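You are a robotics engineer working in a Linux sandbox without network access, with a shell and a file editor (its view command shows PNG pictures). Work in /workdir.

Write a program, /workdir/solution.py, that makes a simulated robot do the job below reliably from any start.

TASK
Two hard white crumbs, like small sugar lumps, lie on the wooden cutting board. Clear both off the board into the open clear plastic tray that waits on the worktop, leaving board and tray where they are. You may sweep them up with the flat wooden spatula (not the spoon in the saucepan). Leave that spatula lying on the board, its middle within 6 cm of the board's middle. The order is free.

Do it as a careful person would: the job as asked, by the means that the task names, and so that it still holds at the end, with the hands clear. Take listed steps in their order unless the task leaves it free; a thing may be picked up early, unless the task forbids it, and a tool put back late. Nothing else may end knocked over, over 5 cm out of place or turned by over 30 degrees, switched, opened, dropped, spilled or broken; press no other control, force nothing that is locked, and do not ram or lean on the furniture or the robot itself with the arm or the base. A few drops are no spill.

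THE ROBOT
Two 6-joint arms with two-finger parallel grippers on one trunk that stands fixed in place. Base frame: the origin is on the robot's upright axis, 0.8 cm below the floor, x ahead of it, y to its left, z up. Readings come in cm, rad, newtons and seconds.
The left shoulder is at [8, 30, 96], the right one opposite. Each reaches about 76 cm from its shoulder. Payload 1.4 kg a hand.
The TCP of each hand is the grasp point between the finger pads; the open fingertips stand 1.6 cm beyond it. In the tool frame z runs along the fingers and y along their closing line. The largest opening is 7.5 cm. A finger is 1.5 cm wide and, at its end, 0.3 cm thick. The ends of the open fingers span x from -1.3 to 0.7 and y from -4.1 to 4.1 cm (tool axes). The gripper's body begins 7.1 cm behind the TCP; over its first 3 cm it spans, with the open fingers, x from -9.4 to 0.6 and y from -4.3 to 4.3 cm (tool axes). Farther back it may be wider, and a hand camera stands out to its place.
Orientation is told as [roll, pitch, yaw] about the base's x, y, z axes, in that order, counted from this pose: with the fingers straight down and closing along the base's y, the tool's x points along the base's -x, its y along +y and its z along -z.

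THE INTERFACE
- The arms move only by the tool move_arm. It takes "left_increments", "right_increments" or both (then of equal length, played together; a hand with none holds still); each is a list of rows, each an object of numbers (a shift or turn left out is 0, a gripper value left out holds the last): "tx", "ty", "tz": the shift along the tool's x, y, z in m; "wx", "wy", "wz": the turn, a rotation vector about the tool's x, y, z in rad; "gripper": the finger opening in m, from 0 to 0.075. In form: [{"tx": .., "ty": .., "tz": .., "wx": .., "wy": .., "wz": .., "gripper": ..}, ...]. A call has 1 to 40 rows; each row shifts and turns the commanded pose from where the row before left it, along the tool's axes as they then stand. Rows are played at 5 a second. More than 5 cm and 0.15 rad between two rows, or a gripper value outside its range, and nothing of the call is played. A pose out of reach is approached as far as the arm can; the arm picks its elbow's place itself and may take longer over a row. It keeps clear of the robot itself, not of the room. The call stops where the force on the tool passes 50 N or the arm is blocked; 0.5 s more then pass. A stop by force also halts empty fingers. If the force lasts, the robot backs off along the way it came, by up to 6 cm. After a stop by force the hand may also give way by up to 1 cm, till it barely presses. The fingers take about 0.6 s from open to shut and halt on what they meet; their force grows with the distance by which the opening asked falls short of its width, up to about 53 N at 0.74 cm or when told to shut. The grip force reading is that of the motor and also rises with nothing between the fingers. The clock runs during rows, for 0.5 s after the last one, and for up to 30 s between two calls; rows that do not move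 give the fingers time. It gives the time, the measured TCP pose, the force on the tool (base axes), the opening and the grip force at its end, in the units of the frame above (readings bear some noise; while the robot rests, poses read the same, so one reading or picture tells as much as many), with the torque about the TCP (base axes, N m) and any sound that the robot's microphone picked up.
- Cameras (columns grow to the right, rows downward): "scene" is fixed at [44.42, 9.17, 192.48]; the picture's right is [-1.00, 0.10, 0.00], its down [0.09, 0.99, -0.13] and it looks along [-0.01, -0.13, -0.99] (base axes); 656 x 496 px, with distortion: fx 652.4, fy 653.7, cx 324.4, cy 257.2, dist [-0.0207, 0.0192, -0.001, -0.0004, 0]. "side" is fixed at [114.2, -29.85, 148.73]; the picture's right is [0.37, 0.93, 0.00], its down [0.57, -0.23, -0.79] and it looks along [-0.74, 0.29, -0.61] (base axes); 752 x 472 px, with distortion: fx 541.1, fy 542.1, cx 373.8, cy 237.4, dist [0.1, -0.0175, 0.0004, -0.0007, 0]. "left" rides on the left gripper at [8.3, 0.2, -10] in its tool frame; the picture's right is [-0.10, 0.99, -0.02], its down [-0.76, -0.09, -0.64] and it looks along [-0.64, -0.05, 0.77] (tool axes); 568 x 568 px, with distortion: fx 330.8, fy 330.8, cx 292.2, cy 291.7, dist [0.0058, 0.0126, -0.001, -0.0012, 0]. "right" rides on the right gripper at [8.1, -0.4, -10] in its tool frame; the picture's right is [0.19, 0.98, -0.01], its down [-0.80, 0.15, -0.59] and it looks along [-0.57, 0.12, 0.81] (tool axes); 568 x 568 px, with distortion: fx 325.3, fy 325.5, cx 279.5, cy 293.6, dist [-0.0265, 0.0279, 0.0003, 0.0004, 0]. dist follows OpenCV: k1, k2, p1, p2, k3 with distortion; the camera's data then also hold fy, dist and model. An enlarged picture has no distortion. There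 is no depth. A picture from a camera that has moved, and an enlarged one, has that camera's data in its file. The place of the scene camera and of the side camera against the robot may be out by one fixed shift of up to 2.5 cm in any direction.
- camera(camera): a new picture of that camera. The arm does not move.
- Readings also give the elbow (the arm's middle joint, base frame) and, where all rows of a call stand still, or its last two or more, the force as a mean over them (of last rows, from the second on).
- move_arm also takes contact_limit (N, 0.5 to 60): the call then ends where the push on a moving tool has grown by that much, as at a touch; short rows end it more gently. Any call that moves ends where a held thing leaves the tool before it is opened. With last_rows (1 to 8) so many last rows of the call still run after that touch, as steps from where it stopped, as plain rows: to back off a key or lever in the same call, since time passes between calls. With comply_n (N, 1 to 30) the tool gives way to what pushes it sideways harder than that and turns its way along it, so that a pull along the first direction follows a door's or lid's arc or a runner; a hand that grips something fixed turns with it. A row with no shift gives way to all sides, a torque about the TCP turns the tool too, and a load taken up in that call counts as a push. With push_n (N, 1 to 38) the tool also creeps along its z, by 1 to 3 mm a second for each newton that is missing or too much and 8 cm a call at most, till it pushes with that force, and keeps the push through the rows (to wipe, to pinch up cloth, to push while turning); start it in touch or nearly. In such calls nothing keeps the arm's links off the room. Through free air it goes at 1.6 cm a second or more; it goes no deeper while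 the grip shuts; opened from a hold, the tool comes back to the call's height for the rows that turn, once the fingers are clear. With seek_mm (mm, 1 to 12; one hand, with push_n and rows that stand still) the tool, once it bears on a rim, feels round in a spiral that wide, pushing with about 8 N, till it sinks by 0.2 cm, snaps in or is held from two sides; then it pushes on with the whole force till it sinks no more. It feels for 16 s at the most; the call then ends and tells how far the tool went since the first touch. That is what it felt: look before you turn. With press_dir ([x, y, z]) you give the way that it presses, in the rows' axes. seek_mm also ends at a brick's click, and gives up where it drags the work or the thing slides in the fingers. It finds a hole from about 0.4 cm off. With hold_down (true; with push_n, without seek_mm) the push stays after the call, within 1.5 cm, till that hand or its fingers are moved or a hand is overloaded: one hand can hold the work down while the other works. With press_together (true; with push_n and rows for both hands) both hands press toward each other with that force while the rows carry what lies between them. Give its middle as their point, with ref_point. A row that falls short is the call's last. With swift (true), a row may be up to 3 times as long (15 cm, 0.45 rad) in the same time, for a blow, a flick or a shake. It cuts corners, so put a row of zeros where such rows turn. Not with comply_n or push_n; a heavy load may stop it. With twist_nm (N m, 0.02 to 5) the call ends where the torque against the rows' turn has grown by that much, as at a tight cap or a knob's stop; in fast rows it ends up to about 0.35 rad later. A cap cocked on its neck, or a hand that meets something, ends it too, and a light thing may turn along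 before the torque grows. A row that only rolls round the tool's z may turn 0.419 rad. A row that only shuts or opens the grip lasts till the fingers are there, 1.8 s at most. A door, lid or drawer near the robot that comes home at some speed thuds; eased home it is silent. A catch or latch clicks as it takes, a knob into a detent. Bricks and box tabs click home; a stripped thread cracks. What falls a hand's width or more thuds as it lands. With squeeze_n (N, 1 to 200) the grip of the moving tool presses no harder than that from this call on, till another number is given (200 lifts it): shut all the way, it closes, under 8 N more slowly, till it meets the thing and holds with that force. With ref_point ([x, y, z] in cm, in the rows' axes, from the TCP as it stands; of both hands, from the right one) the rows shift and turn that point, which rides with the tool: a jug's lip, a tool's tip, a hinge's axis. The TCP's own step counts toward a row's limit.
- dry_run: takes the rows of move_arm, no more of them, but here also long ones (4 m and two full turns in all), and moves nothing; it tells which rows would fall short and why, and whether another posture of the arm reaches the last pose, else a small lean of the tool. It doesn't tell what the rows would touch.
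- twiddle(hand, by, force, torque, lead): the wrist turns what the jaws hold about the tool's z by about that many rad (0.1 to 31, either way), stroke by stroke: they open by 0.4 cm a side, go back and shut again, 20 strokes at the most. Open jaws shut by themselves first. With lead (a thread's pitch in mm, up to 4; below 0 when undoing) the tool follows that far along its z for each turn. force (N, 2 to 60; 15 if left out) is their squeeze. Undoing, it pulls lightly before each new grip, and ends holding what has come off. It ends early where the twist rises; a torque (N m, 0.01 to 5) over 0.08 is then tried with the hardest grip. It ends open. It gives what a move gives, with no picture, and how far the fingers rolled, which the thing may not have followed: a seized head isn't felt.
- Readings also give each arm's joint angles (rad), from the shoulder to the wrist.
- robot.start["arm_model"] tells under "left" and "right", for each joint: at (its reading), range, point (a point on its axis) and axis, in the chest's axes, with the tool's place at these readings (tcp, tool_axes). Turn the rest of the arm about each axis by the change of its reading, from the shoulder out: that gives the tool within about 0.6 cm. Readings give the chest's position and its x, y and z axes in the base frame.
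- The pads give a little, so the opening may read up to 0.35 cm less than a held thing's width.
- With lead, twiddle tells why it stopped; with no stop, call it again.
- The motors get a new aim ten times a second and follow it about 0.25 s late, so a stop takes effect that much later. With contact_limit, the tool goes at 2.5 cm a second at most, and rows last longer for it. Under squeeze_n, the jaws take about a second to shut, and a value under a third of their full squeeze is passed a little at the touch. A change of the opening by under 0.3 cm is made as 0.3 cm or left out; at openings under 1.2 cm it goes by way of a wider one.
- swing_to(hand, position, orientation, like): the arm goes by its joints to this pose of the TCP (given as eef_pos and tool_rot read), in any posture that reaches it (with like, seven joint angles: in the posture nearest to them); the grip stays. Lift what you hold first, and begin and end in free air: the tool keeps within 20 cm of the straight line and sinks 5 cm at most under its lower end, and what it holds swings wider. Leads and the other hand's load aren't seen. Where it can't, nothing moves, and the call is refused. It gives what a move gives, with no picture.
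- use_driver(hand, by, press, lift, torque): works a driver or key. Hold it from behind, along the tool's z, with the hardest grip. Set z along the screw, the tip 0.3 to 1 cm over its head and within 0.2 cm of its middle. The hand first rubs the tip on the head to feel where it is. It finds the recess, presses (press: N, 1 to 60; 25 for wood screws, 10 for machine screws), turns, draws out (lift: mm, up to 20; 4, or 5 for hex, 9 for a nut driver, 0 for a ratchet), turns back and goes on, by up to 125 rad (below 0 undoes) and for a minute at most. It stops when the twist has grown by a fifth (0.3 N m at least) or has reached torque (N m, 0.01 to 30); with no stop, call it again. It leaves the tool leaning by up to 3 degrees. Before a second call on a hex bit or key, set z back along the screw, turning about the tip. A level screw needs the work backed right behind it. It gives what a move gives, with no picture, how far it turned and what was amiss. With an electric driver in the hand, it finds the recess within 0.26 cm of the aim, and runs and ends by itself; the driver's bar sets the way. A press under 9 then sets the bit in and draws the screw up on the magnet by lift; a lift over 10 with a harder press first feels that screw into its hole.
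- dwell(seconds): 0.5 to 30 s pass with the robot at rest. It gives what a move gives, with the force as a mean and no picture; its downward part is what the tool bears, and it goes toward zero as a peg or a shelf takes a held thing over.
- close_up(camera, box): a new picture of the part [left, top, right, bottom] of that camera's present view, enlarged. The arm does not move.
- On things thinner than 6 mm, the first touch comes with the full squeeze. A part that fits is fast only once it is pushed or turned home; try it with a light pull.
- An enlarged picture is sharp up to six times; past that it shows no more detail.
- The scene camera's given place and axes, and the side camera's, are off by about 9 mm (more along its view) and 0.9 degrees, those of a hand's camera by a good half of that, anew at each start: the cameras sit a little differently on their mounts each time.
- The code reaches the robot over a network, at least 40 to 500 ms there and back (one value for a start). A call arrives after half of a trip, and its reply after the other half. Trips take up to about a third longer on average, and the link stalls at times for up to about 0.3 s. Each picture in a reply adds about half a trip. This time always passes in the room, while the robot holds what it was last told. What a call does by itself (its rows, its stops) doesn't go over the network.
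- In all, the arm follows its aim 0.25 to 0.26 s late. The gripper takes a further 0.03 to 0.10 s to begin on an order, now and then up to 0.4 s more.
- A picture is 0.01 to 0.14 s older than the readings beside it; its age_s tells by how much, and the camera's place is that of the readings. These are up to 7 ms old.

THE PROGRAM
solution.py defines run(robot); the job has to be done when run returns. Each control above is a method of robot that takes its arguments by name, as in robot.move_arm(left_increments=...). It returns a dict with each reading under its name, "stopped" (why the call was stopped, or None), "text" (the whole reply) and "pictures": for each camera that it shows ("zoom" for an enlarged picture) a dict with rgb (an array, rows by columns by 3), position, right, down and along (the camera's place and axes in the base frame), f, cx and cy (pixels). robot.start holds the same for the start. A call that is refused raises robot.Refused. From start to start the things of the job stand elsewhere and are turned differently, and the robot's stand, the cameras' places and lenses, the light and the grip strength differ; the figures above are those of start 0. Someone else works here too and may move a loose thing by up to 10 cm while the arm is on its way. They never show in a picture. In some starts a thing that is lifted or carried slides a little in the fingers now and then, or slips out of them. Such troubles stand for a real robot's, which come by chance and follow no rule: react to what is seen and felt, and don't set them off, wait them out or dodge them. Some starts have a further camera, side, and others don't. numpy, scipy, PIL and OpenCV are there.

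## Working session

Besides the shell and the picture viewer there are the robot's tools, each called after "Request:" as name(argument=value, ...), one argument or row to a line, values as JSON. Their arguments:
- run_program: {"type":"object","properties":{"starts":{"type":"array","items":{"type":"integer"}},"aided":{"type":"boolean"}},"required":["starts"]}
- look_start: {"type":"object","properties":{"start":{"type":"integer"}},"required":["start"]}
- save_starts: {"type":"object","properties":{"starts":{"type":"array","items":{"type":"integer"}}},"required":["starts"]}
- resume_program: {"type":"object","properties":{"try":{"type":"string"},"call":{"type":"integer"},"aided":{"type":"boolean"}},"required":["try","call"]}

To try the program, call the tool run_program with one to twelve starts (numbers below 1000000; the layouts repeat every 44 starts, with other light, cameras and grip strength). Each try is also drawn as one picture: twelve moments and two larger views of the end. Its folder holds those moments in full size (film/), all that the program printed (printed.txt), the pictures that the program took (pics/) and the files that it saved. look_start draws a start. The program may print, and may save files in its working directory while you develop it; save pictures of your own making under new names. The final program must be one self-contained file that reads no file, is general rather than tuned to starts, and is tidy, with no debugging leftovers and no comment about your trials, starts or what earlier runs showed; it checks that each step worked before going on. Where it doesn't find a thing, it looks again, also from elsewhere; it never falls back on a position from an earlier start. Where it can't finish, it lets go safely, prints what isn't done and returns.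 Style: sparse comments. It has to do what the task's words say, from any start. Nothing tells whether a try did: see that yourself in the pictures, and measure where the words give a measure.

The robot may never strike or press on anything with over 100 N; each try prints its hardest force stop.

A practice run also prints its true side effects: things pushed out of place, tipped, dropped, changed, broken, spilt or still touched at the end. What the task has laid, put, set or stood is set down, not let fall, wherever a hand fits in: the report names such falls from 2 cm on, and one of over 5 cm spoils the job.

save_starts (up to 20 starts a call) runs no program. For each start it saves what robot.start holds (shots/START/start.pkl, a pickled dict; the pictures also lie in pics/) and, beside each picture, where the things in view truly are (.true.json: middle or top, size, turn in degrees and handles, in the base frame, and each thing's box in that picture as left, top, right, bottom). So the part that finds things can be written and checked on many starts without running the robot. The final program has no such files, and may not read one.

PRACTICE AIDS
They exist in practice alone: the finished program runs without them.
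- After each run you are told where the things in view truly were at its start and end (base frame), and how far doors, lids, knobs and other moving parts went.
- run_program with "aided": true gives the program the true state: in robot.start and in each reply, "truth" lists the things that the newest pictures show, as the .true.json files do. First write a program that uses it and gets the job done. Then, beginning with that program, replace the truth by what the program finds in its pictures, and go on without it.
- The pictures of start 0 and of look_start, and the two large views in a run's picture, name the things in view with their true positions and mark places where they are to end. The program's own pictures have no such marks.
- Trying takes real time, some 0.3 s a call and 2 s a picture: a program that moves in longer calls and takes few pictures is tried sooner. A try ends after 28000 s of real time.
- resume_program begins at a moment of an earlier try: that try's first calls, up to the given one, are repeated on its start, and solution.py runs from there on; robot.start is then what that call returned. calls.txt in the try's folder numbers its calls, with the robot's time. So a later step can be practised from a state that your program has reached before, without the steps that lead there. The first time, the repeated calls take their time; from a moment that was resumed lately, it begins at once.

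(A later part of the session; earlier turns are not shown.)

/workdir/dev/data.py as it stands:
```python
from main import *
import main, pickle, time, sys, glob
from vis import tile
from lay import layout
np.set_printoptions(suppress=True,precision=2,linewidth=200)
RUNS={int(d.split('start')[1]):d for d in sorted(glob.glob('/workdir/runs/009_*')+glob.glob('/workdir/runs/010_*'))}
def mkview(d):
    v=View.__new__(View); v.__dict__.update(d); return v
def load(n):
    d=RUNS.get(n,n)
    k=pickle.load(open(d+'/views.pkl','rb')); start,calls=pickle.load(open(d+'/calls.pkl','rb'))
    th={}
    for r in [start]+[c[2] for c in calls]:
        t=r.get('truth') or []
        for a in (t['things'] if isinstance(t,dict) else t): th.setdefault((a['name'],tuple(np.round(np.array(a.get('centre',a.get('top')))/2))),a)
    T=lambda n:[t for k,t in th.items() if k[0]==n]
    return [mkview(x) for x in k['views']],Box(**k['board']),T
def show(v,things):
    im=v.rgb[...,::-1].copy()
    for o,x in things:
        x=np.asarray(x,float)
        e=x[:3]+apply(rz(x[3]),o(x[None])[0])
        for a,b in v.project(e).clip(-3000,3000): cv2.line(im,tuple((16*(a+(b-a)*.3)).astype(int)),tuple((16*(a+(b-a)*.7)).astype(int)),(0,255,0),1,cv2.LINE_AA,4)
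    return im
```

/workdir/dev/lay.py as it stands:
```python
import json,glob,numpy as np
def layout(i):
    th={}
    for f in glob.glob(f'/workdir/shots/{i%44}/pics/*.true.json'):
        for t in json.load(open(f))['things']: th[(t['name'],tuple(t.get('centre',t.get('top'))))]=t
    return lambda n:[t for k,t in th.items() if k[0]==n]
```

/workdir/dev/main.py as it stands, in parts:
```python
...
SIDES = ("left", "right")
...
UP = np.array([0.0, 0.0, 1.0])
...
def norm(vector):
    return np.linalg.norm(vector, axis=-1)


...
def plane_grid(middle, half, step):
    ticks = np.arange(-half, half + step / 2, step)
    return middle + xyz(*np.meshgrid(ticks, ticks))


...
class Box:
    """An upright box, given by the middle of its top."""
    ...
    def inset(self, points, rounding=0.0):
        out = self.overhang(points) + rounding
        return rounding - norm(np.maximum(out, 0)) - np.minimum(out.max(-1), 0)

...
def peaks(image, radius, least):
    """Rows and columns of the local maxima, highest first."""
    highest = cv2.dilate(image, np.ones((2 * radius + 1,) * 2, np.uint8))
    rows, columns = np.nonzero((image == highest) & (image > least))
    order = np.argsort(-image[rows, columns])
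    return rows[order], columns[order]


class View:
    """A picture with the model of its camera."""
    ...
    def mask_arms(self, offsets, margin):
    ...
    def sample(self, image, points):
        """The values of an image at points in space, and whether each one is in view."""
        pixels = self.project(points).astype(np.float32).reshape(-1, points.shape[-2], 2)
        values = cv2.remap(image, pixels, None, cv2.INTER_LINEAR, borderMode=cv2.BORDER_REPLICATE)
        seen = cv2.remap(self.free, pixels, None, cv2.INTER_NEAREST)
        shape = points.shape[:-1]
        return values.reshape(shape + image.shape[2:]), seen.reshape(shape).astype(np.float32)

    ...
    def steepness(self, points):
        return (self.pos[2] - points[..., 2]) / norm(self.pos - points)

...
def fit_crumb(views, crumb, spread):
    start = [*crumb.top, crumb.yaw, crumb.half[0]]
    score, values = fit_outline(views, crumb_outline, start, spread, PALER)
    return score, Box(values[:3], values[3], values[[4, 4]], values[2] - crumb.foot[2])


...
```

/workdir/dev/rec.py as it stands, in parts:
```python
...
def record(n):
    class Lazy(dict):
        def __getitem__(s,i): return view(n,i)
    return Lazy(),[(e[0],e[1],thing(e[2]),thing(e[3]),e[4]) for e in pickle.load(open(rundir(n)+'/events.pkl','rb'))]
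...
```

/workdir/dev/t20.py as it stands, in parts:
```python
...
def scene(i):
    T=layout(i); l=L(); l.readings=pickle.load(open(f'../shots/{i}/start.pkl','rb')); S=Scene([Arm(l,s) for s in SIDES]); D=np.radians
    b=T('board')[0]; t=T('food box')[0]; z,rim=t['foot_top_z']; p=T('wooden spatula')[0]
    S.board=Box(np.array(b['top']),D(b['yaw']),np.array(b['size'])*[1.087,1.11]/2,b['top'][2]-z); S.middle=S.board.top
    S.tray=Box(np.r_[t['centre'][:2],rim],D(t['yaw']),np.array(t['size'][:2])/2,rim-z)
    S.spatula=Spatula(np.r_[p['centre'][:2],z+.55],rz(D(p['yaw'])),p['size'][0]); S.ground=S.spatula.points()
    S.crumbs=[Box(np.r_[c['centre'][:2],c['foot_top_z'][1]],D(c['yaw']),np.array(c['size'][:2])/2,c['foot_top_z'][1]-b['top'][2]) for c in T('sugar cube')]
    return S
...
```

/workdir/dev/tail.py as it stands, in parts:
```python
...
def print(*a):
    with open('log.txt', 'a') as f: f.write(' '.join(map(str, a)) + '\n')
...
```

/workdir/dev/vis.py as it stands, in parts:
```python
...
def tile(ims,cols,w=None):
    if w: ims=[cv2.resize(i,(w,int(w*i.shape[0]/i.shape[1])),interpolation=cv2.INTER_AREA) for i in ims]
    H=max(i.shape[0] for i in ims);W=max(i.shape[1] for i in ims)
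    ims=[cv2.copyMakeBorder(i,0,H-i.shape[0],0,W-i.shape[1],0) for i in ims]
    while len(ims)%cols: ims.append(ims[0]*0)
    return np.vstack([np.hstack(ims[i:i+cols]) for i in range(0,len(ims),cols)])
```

View /workdir/dev/v.png

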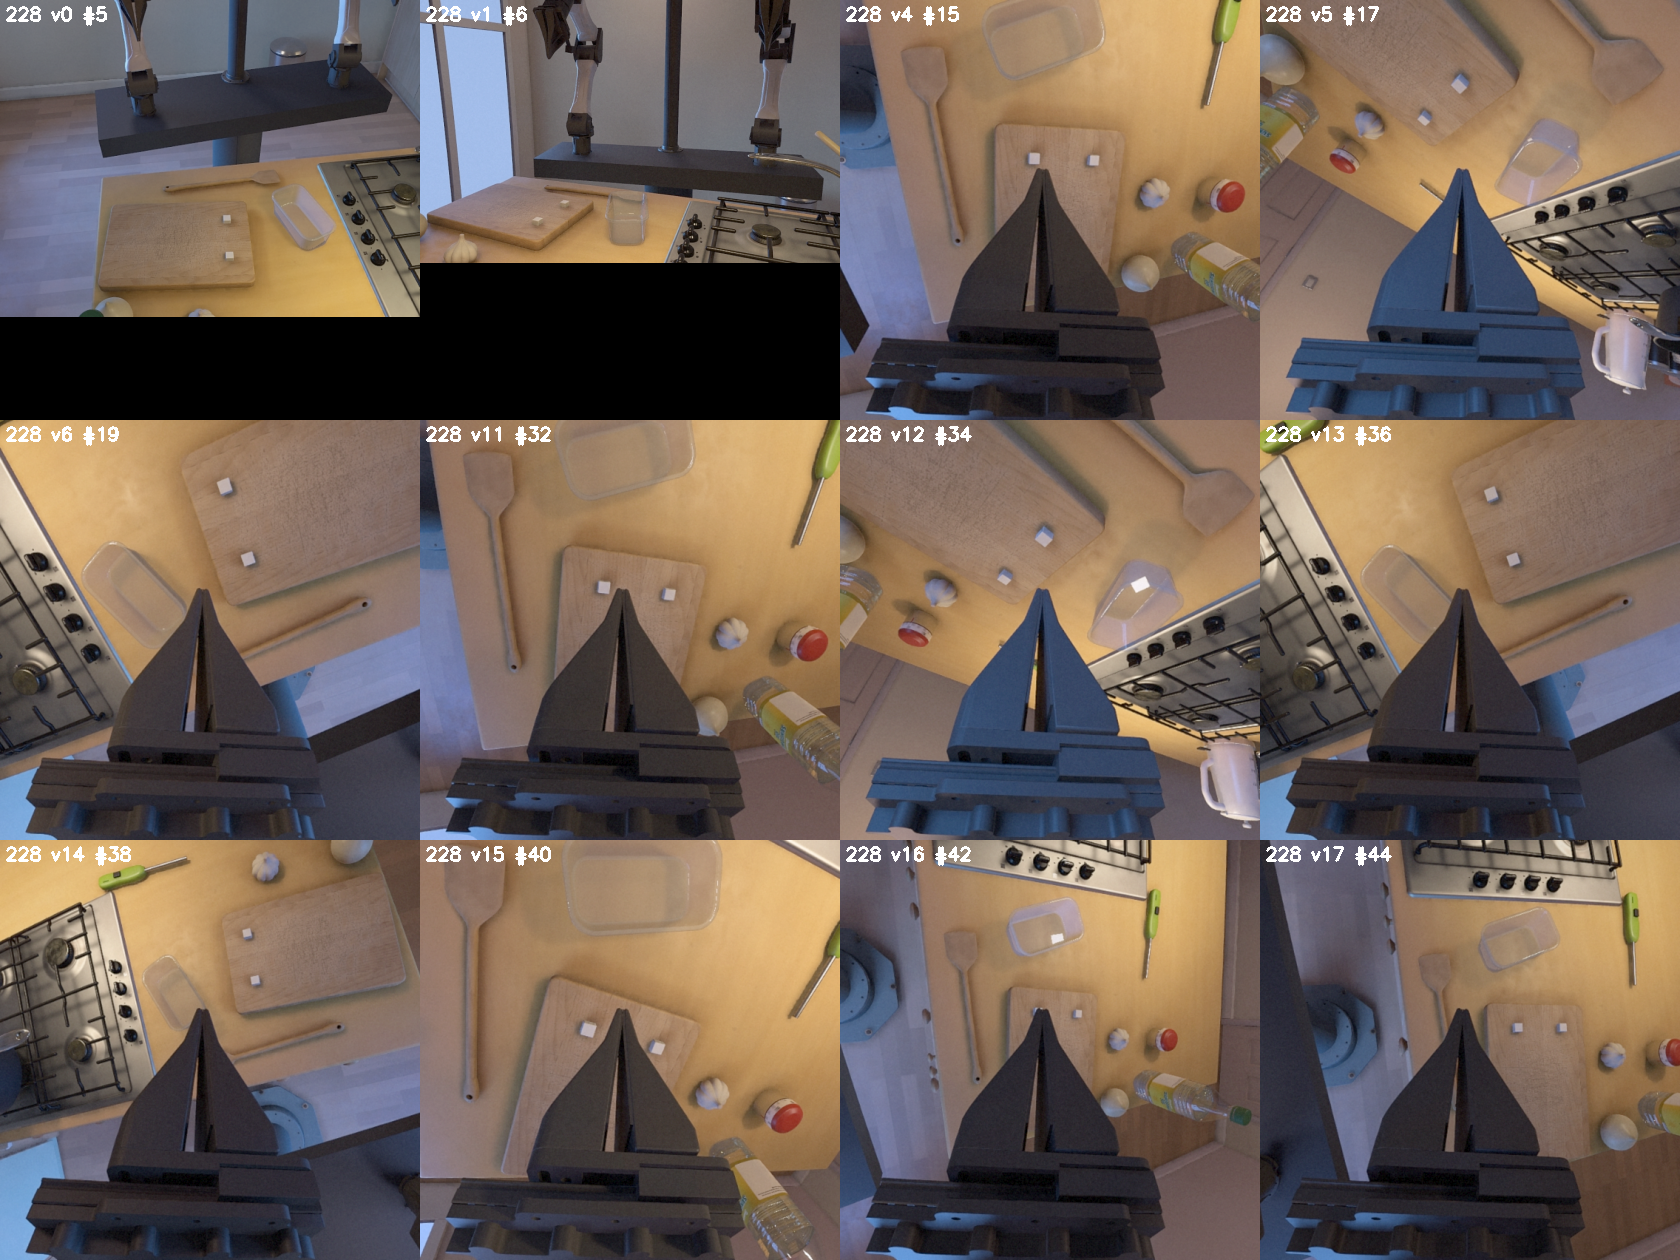

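```bash
cd /workdir/dev && cat > t30.py <<'E'
from rec import *
def truth_at(d,c):
    start,calls=pickle.load(open(d+'/calls.pkl','rb'))
    out=[]
    for r in [x[2] for x in calls[max(0,c-14):c]]:
        t=r.get('truth') or []
        out+=[a['centre'] for a in (t['things'] if isinstance(t,dict) else t) if a['name']=='sugar cube']
    return np.unique(np.array(out).reshape(-1,3),axis=0)
def cands(views,board,tray):
    feet = plane_grid(board.foot, 42, 0.2)
    feet[..., 2] += board.height * (board.inset(feet) > 0) + 0.4 * (tray.inset(feet) > 1)
    total, weights = 0, 0.2
    for view in views:
        spots, seen = view.sample(view.spots(board.top[2]), feet + 0.7 * UP)
        weight = seen * view.steepness(feet)
        total, weights = total + weight * np.sqrt(spots), weights + weight
    support, fits = (total / weights).astype(np.float32), []
    for cell in list(zip(*peaks(support, 7, 0.2)))[:6]:
        score, crumb = max((fit_crumb(views, Box(feet[cell] + 1.2 * UP, yaw, np.full(2, 0.8), 1.2),
                                      [0.25, 0.25, 0.15, 0.25, 0.06]) for yaw in (0, np.pi / 4)), key=first)
        fits.append((score,support[cell],weights[cell], crumb))
    return fits
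if __name__=='__main__':
  rows=[]
  for d in sys.argv[2:]:
    V,E=record(d)
    for name,idx,a,r,c in E:
        if name=='find_crumbs':
            T=truth_at(d,c)
            for s,u,w,k in cands([V[i] for i in idx],*a[:2]):
                true=len(T) and norm((T-k.top)[:,:2]).min()<3
                rows.append((d[-7:],c,bool(true),a[1].inset(k.top)>1,a[0].inset(k.top),s,u,w,k.height,2*k.half[0],k.top))
  pickle.dump(rows,open(sys.argv[1],'wb'))
E
(python t30.py c1.pkl ../runs/016_start22[679] ../runs/016_start23[012] > /dev/null 2>e1 &  python t30.py c2.pkl ../runs/016_start23[3456] ../runs/016_start259 ../runs/015_start22[25] 2>e2; wait); cat e1 e2; cat > t31.py <<'E'
import pickle,sys,numpy as np
np.set_printoptions(suppress=True,precision=2,linewidth=200)
R=sum((pickle.load(open(f,'rb')) for f in sys.argv[1:]),[])
for true in (1,0):
  for tray in (0,1):
    A=sorted([r for r in R if r[2]==true and r[3]==tray],key=lambda r:r[5]*r[6]*(1 if true else -1))
    print('true',true,'tray',tray,len(A),np.percentile([r[5]*r[6] for r in A],[0,10,50,90,100]) if A else '')
    for r in A[:7]: print('  ',r[0][-3:],r[1],np.array(r[4:10],float),r[10].round(0))
E
python t31.py c1.pkl c2.pkl
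```

```text
true 1 tray 0 67 [0.12 0.43 0.6  0.65 0.67]
   236 185 [-9.81  0.25  0.49  3.87  1.16  1.38] [62. 35. 86.]
   229 94 [8.82 0.58 0.59 1.61 1.14 1.56] [ 68. -19.  99.]
   229 117 [1.16 0.62 0.58 1.52 1.1  1.62] [64.  5. 99.]
   229 117 [8.78 0.58 0.63 1.7  1.12 1.58] [ 68. -19.  99.]
   229 94 [5.34 0.63 0.59 1.35 1.14 1.57] [77. -1. 99.]
   225 175 [8.59 0.61 0.64 1.52 1.42 1.84] [ 68. -32. 100.]
   229 140 [8.86 0.65 0.66 2.09 1.18 1.59] [ 68. -19.  99.]
true 1 tray 1 75 [0.1  0.34 0.42 0.51 0.58]
   236 87 [-9.92  0.24  0.41  4.75  0.94  1.22] [62. 35. 86.]
   234 91 [-3.75  0.24  0.42  5.78  1.15  1.51] [51. 12. 84.]
   233 396 [-16.52   0.3    0.42   3.2    0.88   1.58] [ 59. -59.  97.]
   233 80 [-16.49   0.57   0.46   3.18   1.09   1.47] [ 60. -60.  97.]
   236 122 [-6.68  0.57  0.53  1.43  1.45  1.28] [63. 31. 87.]
   233 424 [-11.46   0.52   0.58   3.24   1.07   1.47] [ 57. -64.  97.]
   226 156 [-5.57  0.58  0.57  0.88  1.04  1.55] [71.  9. 86.]
true 0 tray 0 273 [0.06 0.12 0.18 0.23 0.3 ]
   227 134 [-14.63   0.56   0.54   2.92   0.55   1.33] [41. 10. 83.]
   232 52 [-25.4    0.52   0.58   4.94   0.62   1.27] [38.  8. 85.]
   231 157 [-22.36   0.55   0.54   1.82   1.04   1.41] [36.  8. 85.]
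   230 163 [-18.15   0.47   0.6    0.88   1.     1.62] [ 84. -36.  84.]
   227 161 [-14.49   0.54   0.51   2.     0.5    1.39] [41. 10. 83.]
   227 52 [-15.41   0.49   0.56   5.56   0.4    1.57] [40. 10. 82.]
   227 200 [-14.21   0.52   0.52   2.12   0.6    1.39] [42. 10. 83.]
true 0 tray 1 35 [0.05 0.09 0.11 0.16 0.25]
   233 118 [-10.42   0.46   0.54   2.43   0.93   1.81] [ 53. -62.  97.]
   233 230 [-20.23   0.36   0.49   2.28   0.9    1.54] [ 59. -54.  97.]
   233 424 [-8.34  0.33  0.52  3.32  1.24  1.61] [ 53. -64.  98.]
   233 80 [-7.89  0.34  0.49  3.99  1.17  1.48] [ 53. -65.  98.]
   230 88 [-6.87  0.32  0.5   5.36  1.29  1.56] [54.  1. 85.]
   231 129 [-3.69  0.34  0.45  4.65  1.12  1.43] [57. -9. 85.]
   236 148 [-4.18  0.33  0.47  4.84  1.41  1.97] [61. 29. 87.]
```

```bash
cd /workdir && for k in refind_crumb fit_spatula fit_tray; do echo $k $(grep -h "  $k" runs/01[456]_start2*/log.txt | sed -E 's/.*\[([0-9.]+), .*/\1/' | sort | tr '\n' ' '); done; grep -c "Looking again" runs/016*/log.txt | tr '\n' ' '; grep -h "Looking again" runs/016_start22[679]/log.txt runs/016_start23[012456]/log.txt; grep -h END runs/016*/log.txt
```

```text
refind_crumb 0.35 0.35 0.35 0.36 0.37 0.37 0.38 0.38 0.39 0.39 0.39 0.40 0.40 0.40 0.41 0.41 0.41 0.41 0.42 0.42 0.43 0.44 0.44 0.44 0.45 0.45 0.46 0.46 0.48 0.48 0.48 0.49 0.49 0.51 0.51 0.52 0.52 0.53 0.53 0.53 0.54 0.54 0.54 0.55 0.55
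fit_spatula 0.17 0.21 0.24 0.31 0.33 0.34 0.34 0.34 0.35 0.35 0.35 0.35 0.36 0.37 0.37 0.37 0.37 0.37 0.37 0.37 0.41 0.41 0.42 0.52 0.52 0.52 0.53 0.54 0.55 0.56 0.57 0.57 0.58 0.59 0.59 0.59 0.59 0.60 0.61 0.61
fit_tray 0.33 0.33 0.34 0.36 0.36 0.36 0.38 0.38 0.40 0.40 0.40 0.40 0.40 0.41 0.41 0.41 0.43 0.44 0.44 0.44 0.44 0.44 0.45 0.46 0.48 0.49 0.49 0.50 0.53 0.54 0.54
runs/016_start226/log.txt:1 runs/016_start227/log.txt:2 runs/016_start228/log.txt:1 runs/016_start229/log.txt:0 runs/016_start230/log.txt:0 runs/016_start231/log.txt:2 runs/016_start232/log.txt:0 runs/016_start233/log.txt:9 runs/016_start234/log.txt:0 runs/016_start235/log.txt:1 runs/016_start236/log.txt:0 runs/016_start259/log.txt:1 Looking again: the fingers missed.
Looking again: the right arm was stopped: stopped in row 5 (right hand): the held thing left the tool; the commanded pose is now the measured one.
Looking again: the right hand has lost its hold.
Looking again: the right arm was stopped: stopped in row 5 (right hand): the held thing left the tool; the commanded pose is now the measured one.
Looking again: the right hand has lost its hold.
Looking again: the spatula is no longer there.
END real time 732 cpu 103 rss 336 calls 215 views 66
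END real time 608 cpu 97 rss 333 calls 200 views 60
END real time 345 cpu 61 rss 297 calls 69 views 29
END real time 708 cpu 99 rss 353 calls 244 views 67
END real time 548 cpu 87 rss 319 calls 163 views 51
END real time 651 cpu 105 rss 339 calls 195 views 60
END real time 539 cpu 87 rss 316 calls 165 views 51
END real time 1226 cpu 189 rss 409 calls 450 views 138
END real time 585 cpu 87 rss 323 calls 165 views 51
END real time 643 cpu 100 rss 329 calls 190 views 62
END real time 594 cpu 88 rss 339 calls 185 views 55
END real time 485 cpu 78 rss 313 calls 116 views 42
```

```bash
cd /workdir && for s in 226 227 231 235; do echo == $s; dev/lg $s 130 | grep -v -e find_tray -e find_spat -e fit_tray; done
```

```text
== 226
 find_crumbs [([68.8 -1.06 87.8] -8) ([59.4 0.41 87.7] -9)]
PICK_CRUMB #49 [(left 0.7 [58.7 0.54 88.2] tilt 0.68) ([59.4 0.41 87.7] -9)]
 refind_crumb [0.48 ([59.4 0.4 87.8] -9)]
DROP_CRUMB #63 [(left 5.5 [68.3 10.4 91.2] tilt 0.90)]
 find_crumbs [([70.6 9.11 86.1] 10) ([68.8 -1.02 87.8] -8)]
PICK_SPATULA #87 [(right 6.0 [43.8 -7.21 86.2] tilt 0.45)]
 fit_spatula [0.24 ([43.1 -3.44 85.1] 91 p0.00 L28.2)]
Looking again: the fingers missed.
 find_crumbs [([70.6 9.08 86.0] 10) ([68.7 -1.06 87.8] -9)]
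PICK_SPATULA #121 [(right 9.2 [40.9 -12.0 86.3] tilt 0.60)]
 fit_spatula [0.42 ([40.8 -11.1 85.2] 92 p0.00 L28.3)]
SWEEP #134 [(right 2.8 [56.4 -11.8 90.4] tilt 0.80) ([68.7 -1.06 87.8] -9)]
 find_crumbs [([70.6 9.01 86.0] 11) ([57.7 1.28 87.8] -7)]
LAY_SPATULA #156 [(right 0.4 [60.2 -11.4 88.3] tilt 0.60)]
 find_crumbs [([70.6 9.08 86.1] 11) ([57.7 1.23 87.8] -12)]
PICK_CRUMB #179 [(left 0.5 [57.0 1.36 88.3] tilt 0.59) ([57.7 1.23 87.8] -12)]
 refind_crumb [0.52 ([57.7 1.27 87.8] -12)]
DROP_CRUMB #191 [(left 6.1 [72.7 10.8 91.7] tilt 1.15)]
 find_crumbs [([70.6 9.06 86.1] 10) ([74.6 10.7 86.1] 51)]
END real time 732 cpu 103 rss 336 calls 215 views 66
== 227
 find_crumbs [([55.7 -5.7 85.3] 6) ([64.9 -4.56 85.3] 6)]
PICK_CRUMB #52 [(left 0.9 [54.9 -5.73 85.7] tilt 0.75) ([55.7 -5.7 85.3] 6)]
 refind_crumb [0.48 ([55.7 -5.65 85.3] 6)]
DROP_CRUMB #66 [(left 4.6 [59.3 6.32 88.2] tilt 0.63)]
 find_crumbs [([59.8 5.24 83.7] 20) ([64.9 -4.57 85.3] 7)]
PICK_CRUMB #95 [(right 0.9 [64.1 -4.7 85.7] tilt 0.75) ([64.9 -4.57 85.3] 7)]
 refind_crumb [0.49 ([64.9 -4.57 85.3] 7)]
DROP_CRUMB #108 [(right 5.6 [64.0 5.93 88.7] tilt 1.00)]
 find_crumbs [([65.2 5.07 83.7] -11) ([59.8 5.24 83.7] 20)]
PICK_SPATULA #134 [(right 1.2 [40.2 -15.6 83.8] tilt 0.30)]
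 fit_spatula [0.61 ([40.5 -20.7 82.6] 92 p0.00 L27.4)]
Looking again: the right arm was stopped: stopped in row 5 (right hand): the held thing left the tool; the commanded pose is now t
Looking again: the right hand has lost its hold.
 find_crumbs [([59.8 5.24 83.7] 20) ([65.2 5.07 83.7] -11)]
PICK_SPATULA #161 [(right 1.0 [39.9 -15.5 83.8] tilt 0.30)]
 fit_spatula [0.55 ([40.1 -20.3 82.6] 92 p0.00 L27.5)]
LAY_SPATULA #175 [(right 0.7 [58.8 -20.4 86.0] tilt 0.30)]
 find_crumbs [([65.2 5.06 83.7] -11) ([59.8 5.23 83.7] 19)]
END real time 608 cpu 97 rss 333 calls 200 views 60
== 231
 find_crumbs [([50.2 -17.5 87.2] -1) ([59.6 -17.8 87.2] -1)]
PICK_CRUMB #52 [(right 0.0 [50.0 -17.5 87.7] tilt 0.13) ([50.2 -17.5 87.2] -1)]
 refind_crumb [0.55 ([50.1 -17.5 87.1] -1)]
DROP_CRUMB #64 [(right 2.9 [52.1 -3.55 87.8] tilt 0.48)]
 find_crumbs [([52.4 -3.29 85.9] 47) ([59.6 -17.8 87.2] -1)]
PICK_CRUMB #91 [(right 0.2 [59.1 -17.8 87.7] tilt 0.42) ([59.6 -17.8 87.2] -1)]
 refind_crumb [0.55 ([59.6 -17.8 87.2] -1)]
DROP_CRUMB #103 [(right 3.9 [55.9 -6.17 89.5] tilt 0.63)]
 find_crumbs [([57.2 -4.91 85.9] 14) ([52.4 -3.31 85.9] 44)]
PICK_SPATULA #129 [(right 0.1 [35.3 -17.9 85.6] tilt 0.15)]
 fit_spatula [0.52 ([35.4 -16.4 84.5] -88 p0.00 L27.8)]
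Looking again: the right arm was stopped: stopped in row 5 (right hand): the held thing left the tool; the commanded pose is now t
Looking again: the right hand has lost its hold.
 find_crumbs [([57.2 -4.91 85.9] 23) ([52.4 -3.33 85.9] 45)]
PICK_SPATULA #157 [(right 0.1 [34.8 -18.1 85.5] tilt 0.15)]
 fit_spatula [0.52 ([34.8 -16.3 84.3] -87 p0.00 L28.1)]
LAY_SPATULA #171 [(right 0.0 [53.9 -26.7 87.7] tilt 0.15)]
 find_crumbs [([52.3 -3.44 85.8] 44) ([57.2 -4.92 85.9] 12)]
END real time 651 cpu 105 rss 339 calls 195 views 60
== 235
 find_crumbs [([59.3 6.76 89.0] -3) ([68.7 5.7 89.0] -8)]
PICK_CRUMB #51 [(left 0.5 [58.6 6.8 89.5] tilt 0.59) ([59.3 6.76 89.0] -3)]
 refind_crumb [0.52 ([59.3 6.78 89.0] -3)]
DROP_CRUMB #63 [(left 5.3 [68.8 21.0 91.4] tilt 0.83)]
 find_crumbs [([69.7 19.1 87.6] -12) ([68.7 5.73 89.0] -6)]
PICK_CRUMB #87 [(left 5.8 [68.0 6.22 89.3] tilt 0.88) ([68.7 5.73 89.0] -6)]
 refind_crumb [0.43 ([68.7 5.73 89.] -6)]
DROP_CRUMB #99 [(left 5.7 [71.4 20.8 92.4] tilt 0.98)]
 find_crumbs [([69.7 19.1 87.6] -10) ([71.9 21.1 87.4] 29)]
PICK_SPATULA #124 [(right 1.7 [42.1 -9.34 87.4] tilt 0.75)]
 fit_spatula [0.21 ([43.7 -7.6 86.4] -114 p0.00 L28.0)]
Looking again: the spatula is no longer there.
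 find_crumbs [([42.2 26.5 86.4] 45) ([71.9 21.2 87.5] 29)]
PICK_SPATULA #150 [(left 4.2 [47.7 -6.22 87.5] tilt 0.62)]
 fit_spatula [0.53 ([44.4 -13.3 86.4] -115 p0.00 L28.0)]
LAY_SPATULA #167 [(left 0.1 [58.2 2.91 89.7] tilt 0.62)]
 find_crumbs [([69.7 19.1 87.6] -10) ([71.9 21.1 87.4] 28)]
END real time 643 cpu 100 rss 329 calls 190 views 62
```

```bash
cd /workdir && cat dev/ln; dev/ln 227 136 150; grep -n TRUE runs/016_start227/log.txt | grep wooden; echo; dev/ln 231 131 145;  grep -n TRUE runs/016_start231/log.txt | grep wooden; grep SOUND runs/016*/log.txt | cut -c1-200
```

```text
#!/bin/sh
# ln START A B : move lines of calls A..B
d=$(ls -d /workdir/runs/*_start$1 | tail -1)
awk -v a=$2 -v b=$3 'match($0,/#[0-9]+/){n=substr($0,RSTART+1,RLENGTH-1)+0} n>=a && n<=b' $d/log.txt | grep -v TRUE | sed -E -e 's/  */ /g' -e 's/\[ /[/g' -e 's/ \]/]/g' -e 's/,//g' | cut -c1-${4:-140}
 #136 340s r [26.63 -21.27 120.07] dp [0.06 -0.1 -0.02] dq [-0.3 0. 0.1 -0.1 0. -0.1] F [0.1 -0.3 0.8] gap 3.19 
 #137 344s r [40.4 -15.63 87.82] dp [0.14 0.02 0.47] dq [-0.3 -0.4 -0.7 0.6 -0.4 0.5] F [0.0 -1.2 2.1] gap 3.19 
 #138 view41 right False 0 play 0.0 noise 0.50 z 84.27
 #139 view42 scene True 32 play 0.0 noise 0.33 z 84.27
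 #140 view43 side True 29 play 0.0 noise 0.31 z 84.27
 fit_spatula [0.61 Spat([40.58 -20.78 82.62] 92 p0.00 L27.4)]
 lower #140 [[40.42 -15.84 83.86] ndarray] t473
 #141 346s r [40.4 -15.62 86.58] dp [0.08 0.24 0.52] dq [0. -0.9 -0.1 0. -0.5 0.2] F [1.0 0.6 1.8] gap 3.19 
 #142 347s r [40.4 -15.81 85.65] dp [0.04 0.2 0.5] dq [0. -1. 0.1 -0. -0.5 0.1] F [1.2 0.3 1.1] gap 3.19 
 #143 348s r [40.35 -15.84 85.01] dp [-0.04 0.14 0.45] dq [0. -1.1 0.5 -0.2 -0.5 0.1] F [-0.1 0.2 1.0] gap 3.19 
 #144 348s r [40.42 -15.79 84.41] dp [-0.03 0.15 0.35] dq [-0. -0.9 0.4 -0.2 -0.5 0.1] F [-1.4 -1.0 2.0] gap 3.19 
 #145 349s r [40.49 -15.75 84.03] dp [0.05 0.2 0.48] dq [-0. -1. 0.2 -0.1 -0.5 0.1] F [0.3 0.9 0.6] gap 3.19 
 #146 350s r [40.54 -15.73 83.99] dp [0.16 0.25 0.93] dq [-0. -1.3 -0.5 0.7 -0.5 0.1] F [0.4 0.8 3.7] gap 3.19 
 #147 353s r [40.2 -15.76 83.92] dp [-0.18 0.23 0.86] dq [0.2 -1. -0.5 1.4 -0.5 0.2] F [-0.5 0.1 4.3] gap 0.91 
 #148 354s r [39.9 -15.92 87.78] dp [0. 0. 0.] dq [0. 0. 0. 0. 0. 0.] F [0.6 0.1 -2.2] gap 0.08 stopped in row 5 (right hand): the held thin
Looking again: the right arm was stopped: stopped in row 5 (right hand): the held thing left the tool; the commanded pose is now the measure
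Looking again: the right hand has lost its hold.
 #149 356s r [39.68 -16.08 90.63] dp [-0.24 -0.15 -0.66] dq [0. 0.6 0.8 -0.4 0. 0.] F [0.0 -0.3 -2.1] gap 0.08 
OBSERVE #149 [] t483
 #150 363s r [54.97 -9.13 105.77] dp [-0.02 0.15 -0.64] dq [0.2 1. -0.7 0.8 0.3 -0.3] F [4.4 0.7 1.6] gap 0.08 
4:   TRUE wooden [40.2, -20.6, 82.6] 89.0 [82.1, 83.1] {'tilt': 0}
192:   TRUE wooden [40.4, -20.7, 82.6] 91.0 [82.0, 83.2] {'tilt': 1}
194:   TRUE wooden [40.3, -20.5, 82.6] 92.0 [81.2, 84.0] {'tilt': 20}
229:   TRUE wooden [40.0, -20.5, 82.6] 92.0 [81.2, 84.0] {'tilt': 20}
231:   TRUE wooden [39.9, -20.6, 86.3] 92.0 [84.8, 87.9] {'tilt': 20}
234:   TRUE wooden [48.9, -13.2, 93.0] -67.0 [89.6, 96.3] {'tilt': 25}
235:   TRUE wooden [60.1, -16.1, 88.2] -103.0 [86.8, 89.7] {'tilt': 19}
239:   TRUE wooden [59.9, -16.0, 86.1] -103.0 [84.7, 87.4] {'tilt': 18}
241:   TRUE wooden [60.1, -16.0, 86.0] -103.0 [84.6, 87.4] {'tilt': 19}
243:   TRUE wooden [60.0, -16.0, 85.4] -103.0 [84.0, 86.8] {'tilt': 19}
245:   TRUE wooden [60.1, -16.0, 85.0] -103.0 [83.6, 86.3] {'tilt': 19}
247:   TRUE wooden [60.1, -16.1, 84.6] -103.0 [83.3, 86.0] {'tilt': 19}
249:   TRUE wooden [60.1, -16.1, 84.7] -104.0 [83.2, 86.2] {'tilt': 19}
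252:   TRUE wooden [60.1, -16.1, 84.6] -104.0 [83.2, 86.0] {'tilt': 20}

 #131 322s r [26.52 -22.55 119.89] dp [0.01 0. -0.07] dq [-0.2 0.1 0.1 0.1 -0.3 0.2] F [0.2 -0.2 -3.0] gap 3.19 
 #132 327s r [35.5 -17.87 89.62] dp [0.12 0.09 0.46] dq [0.3 -0.6 -0.5 0.4 0.3 -0.4] F [-1.3 0.2 2.2] gap 3.19 
 #133 view41 right True 21 play 1.7 noise 0.35 z 86.06
 #134 view42 scene True 29 play 0.0 noise 0.54 z 86.06
 #135 view43 side False 0 play 0.0 noise 0.50 z 86.06
 fit_spatula [0.52 Spat([35.46 -16.41 84.5] -88 p0.00 L27.8)]
 lower #135 [[35.51 -17.91 85.66] ndarray] t504
 #136 329s r [35.6 -17.99 88.4] dp [0.19 -0.02 0.46] dq [0. -0.6 -0.5 0.5 0.2 0.1] F [0.5 0.2 2.9] gap 3.19 
 #137 330s r [35.5 -17.95 87.48] dp [0.13 -0.05 0.46] dq [-0. -0.6 -0.4 0.6 0.2 -0.1] F [0.2 0.1 2.0] gap 3.19 
 #138 331s r [35.58 -17.93 86.74] dp [0.16 -0.06 0.32] dq [-0. -0.4 -0.4 0.4 0.2 -0.1] F [-0.5 -0.5 1.2] gap 3.19 
 #139 331s r [35.54 -17.94 86.26] dp [0.15 -0.07 0.34] dq [-0.1 -0.5 -0.3 0.3 0.2 -0.1] F [-0.3 -0.1 2.5] gap 3.19 
 #140 332s r [35.53 -17.97 85.84] dp [0.14 -0.11 0.42] dq [-0.2 -0.6 -0.4 0.6 0.1 -0.1] F [-0.5 -0.3 2.7] gap 3.19 
 #141 333s r [35.5 -17.88 85.84] dp [0.1 -0.05 0.92] dq [-0.1 -1.2 -0.9 1.8 0.1 -0.1] F [1.6 -0.4 7.3] gap 3.22 
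 #142 336s r [35.37 -17.95 85.81] dp [-0.03 -0.12 0.88] dq [-0.2 -1.2 -0.8 2. -0. -0.4] F [-0.8 -0.8 6.0] gap 0.99 
 #143 338s r [35.17 -17.99 89.79] dp [0. 0. 0.] dq [0. 0. 0. 0. 0. 0.] F [-0.7 -0.1 0.2] gap 0.0 stopped in row 5 (right hand): the held thi
Looking again: the right arm was stopped: stopped in row 5 (right hand): the held thing left the tool; the commanded pose is now the measure
Looking again: the right hand has lost its hold.
 #144 339s r [35.02 -18.01 92.78] dp [-0.16 -0.03 -0.52] dq [0. 0.6 0.4 -0.3 -0. -0.1] F [0.4 0.0 -3.5] gap 0.0 
OBSERVE #144 [] t515
 #145 342s r [46.37 -17.34 111.19] dp [-0.24 -0. 0.06] dq [0.1 -0.4 0.1 0.2 0.4 -0.8] F [-5.0 1.2 -3.1] gap 0.0 
4:   TRUE wooden [35.5, -15.9, 84.2] -87.0 [83.7, 84.8] {'tilt': 0}
187:   TRUE wooden [35.3, -15.9, 84.3] -87.0 [83.7, 84.8] {'tilt': 1}
189:   TRUE wooden [34.9, -16.0, 84.2] -88.0 [82.8, 85.7] {'tilt': 20}
224:   TRUE wooden [34.6, -16.0, 84.2] -87.0 [82.8, 85.7] {'tilt': 20}
226:   TRUE wooden [34.3, -16.0, 88.0] -87.0 [86.6, 89.4] {'tilt': 18}
229:   TRUE wooden [45.5, -26.8, 95.3] 65.0 [92.4, 98.2] {'tilt': 17}
230:   TRUE wooden [54.7, -26.8, 89.5] 114.0 [87.8, 91.1] {'tilt': 19}
234:   TRUE wooden [54.7, -26.8, 88.4] 114.0 [86.7, 90.0] {'tilt': 19}
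236:   TRUE wooden [54.7, -26.8, 87.4] 114.0 [85.7, 89.1] {'tilt': 19}
238:   TRUE wooden [54.8, -26.7, 87.3] 114.0 [85.7, 88.9] {'tilt': 19}
240:   TRUE wooden [54.7, -26.8, 86.8] 114.0 [85.1, 88.5] {'tilt': 19}
242:   TRUE wooden [54.8, -26.8, 86.5] 114.0 [84.9, 88.1] {'tilt': 19}
244:   TRUE wooden [54.9, -27.0, 86.3] 114.0 [84.9, 87.7] {'tilt': 19}
```

```bash
cd /workdir/dev && cat > t32.py <<'E'
from data import *
ims=[]
for i in (0,5,8,13):
    s=pickle.load(open(f'../shots/{i}/start.pkl','rb'))
    for side in SIDES[i%2:i%2+1]:
        v=View(side,s['pictures'][side],s); v.mask_arms({k:0 for k in SIDES},8)
        im=v.rgb[...,::-1].copy(); e=cv2.Canny(v.free*255,10,20)>0; im[e]=(0,255,0)
        for y in (-.3,0): cv2.circle(im,tuple((v.centre+v.focal*[0,y]).astype(int)),4,(0,0,255),-1)
        ims.append(cv2.resize(im,(380,380))); print(v.free.mean())
cv2.imwrite('v.png',tile(ims,4))
R=[]
for i in range(44):
    from t20 import scene
    S=scene(i); R.append([S.board.inset(c.top) for c in S.crumbs]+[S.board.inset((S.crumbs[0].top+S.crumbs[1].top)/2)])
R=np.array(R); print(np.percentile(R[:,:2],[0,10,50,100]),np.sort(R[:,2])[:12])
E
python t32.py; python - <<'E'
import pickle
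for r in pickle.load(open('/workdir/dev/c2.pkl','rb')):
    if r[0].endswith('233') and r[1]==159: print(r[2:4],[round(float(x),2) for x in r[4:10]],r[10].round(0))
E
```

```text
0.5876965135885737
0.6155741668319777
0.5317273358460622
0.664888538980361
[4.56 4.63 4.83 5.42] [4.6  4.62 4.63 4.63 4.65 4.65 4.66 4.66 4.67 4.67 4.68 4.7 ]
(True, np.True_) [-11.51, 0.64, 0.62, 3.21, 1.02, 1.56] [ 57. -64.  97.]
(False, np.False_) [-23.68, 0.33, 0.49, 2.49, 1.4, 1.26] [  53. -112.   97.]
(False, np.False_) [0.35, 0.41, 0.48, 2.52, 1.11, 1.4] [ 14. -86.  97.]
(False, np.False_) [-24.67, 0.42, 0.46, 1.44, 1.21, 1.67] [ 48. -39.  97.]
(False, np.False_) [2.91, 0.52, 0.44, 3.53, 1.13, 1.56] [ 34. -67.  99.]
(False, np.False_) [-10.49, 0.33, 0.44, 2.45, 1.47, 1.4] [ 52. -61.  98.]
```

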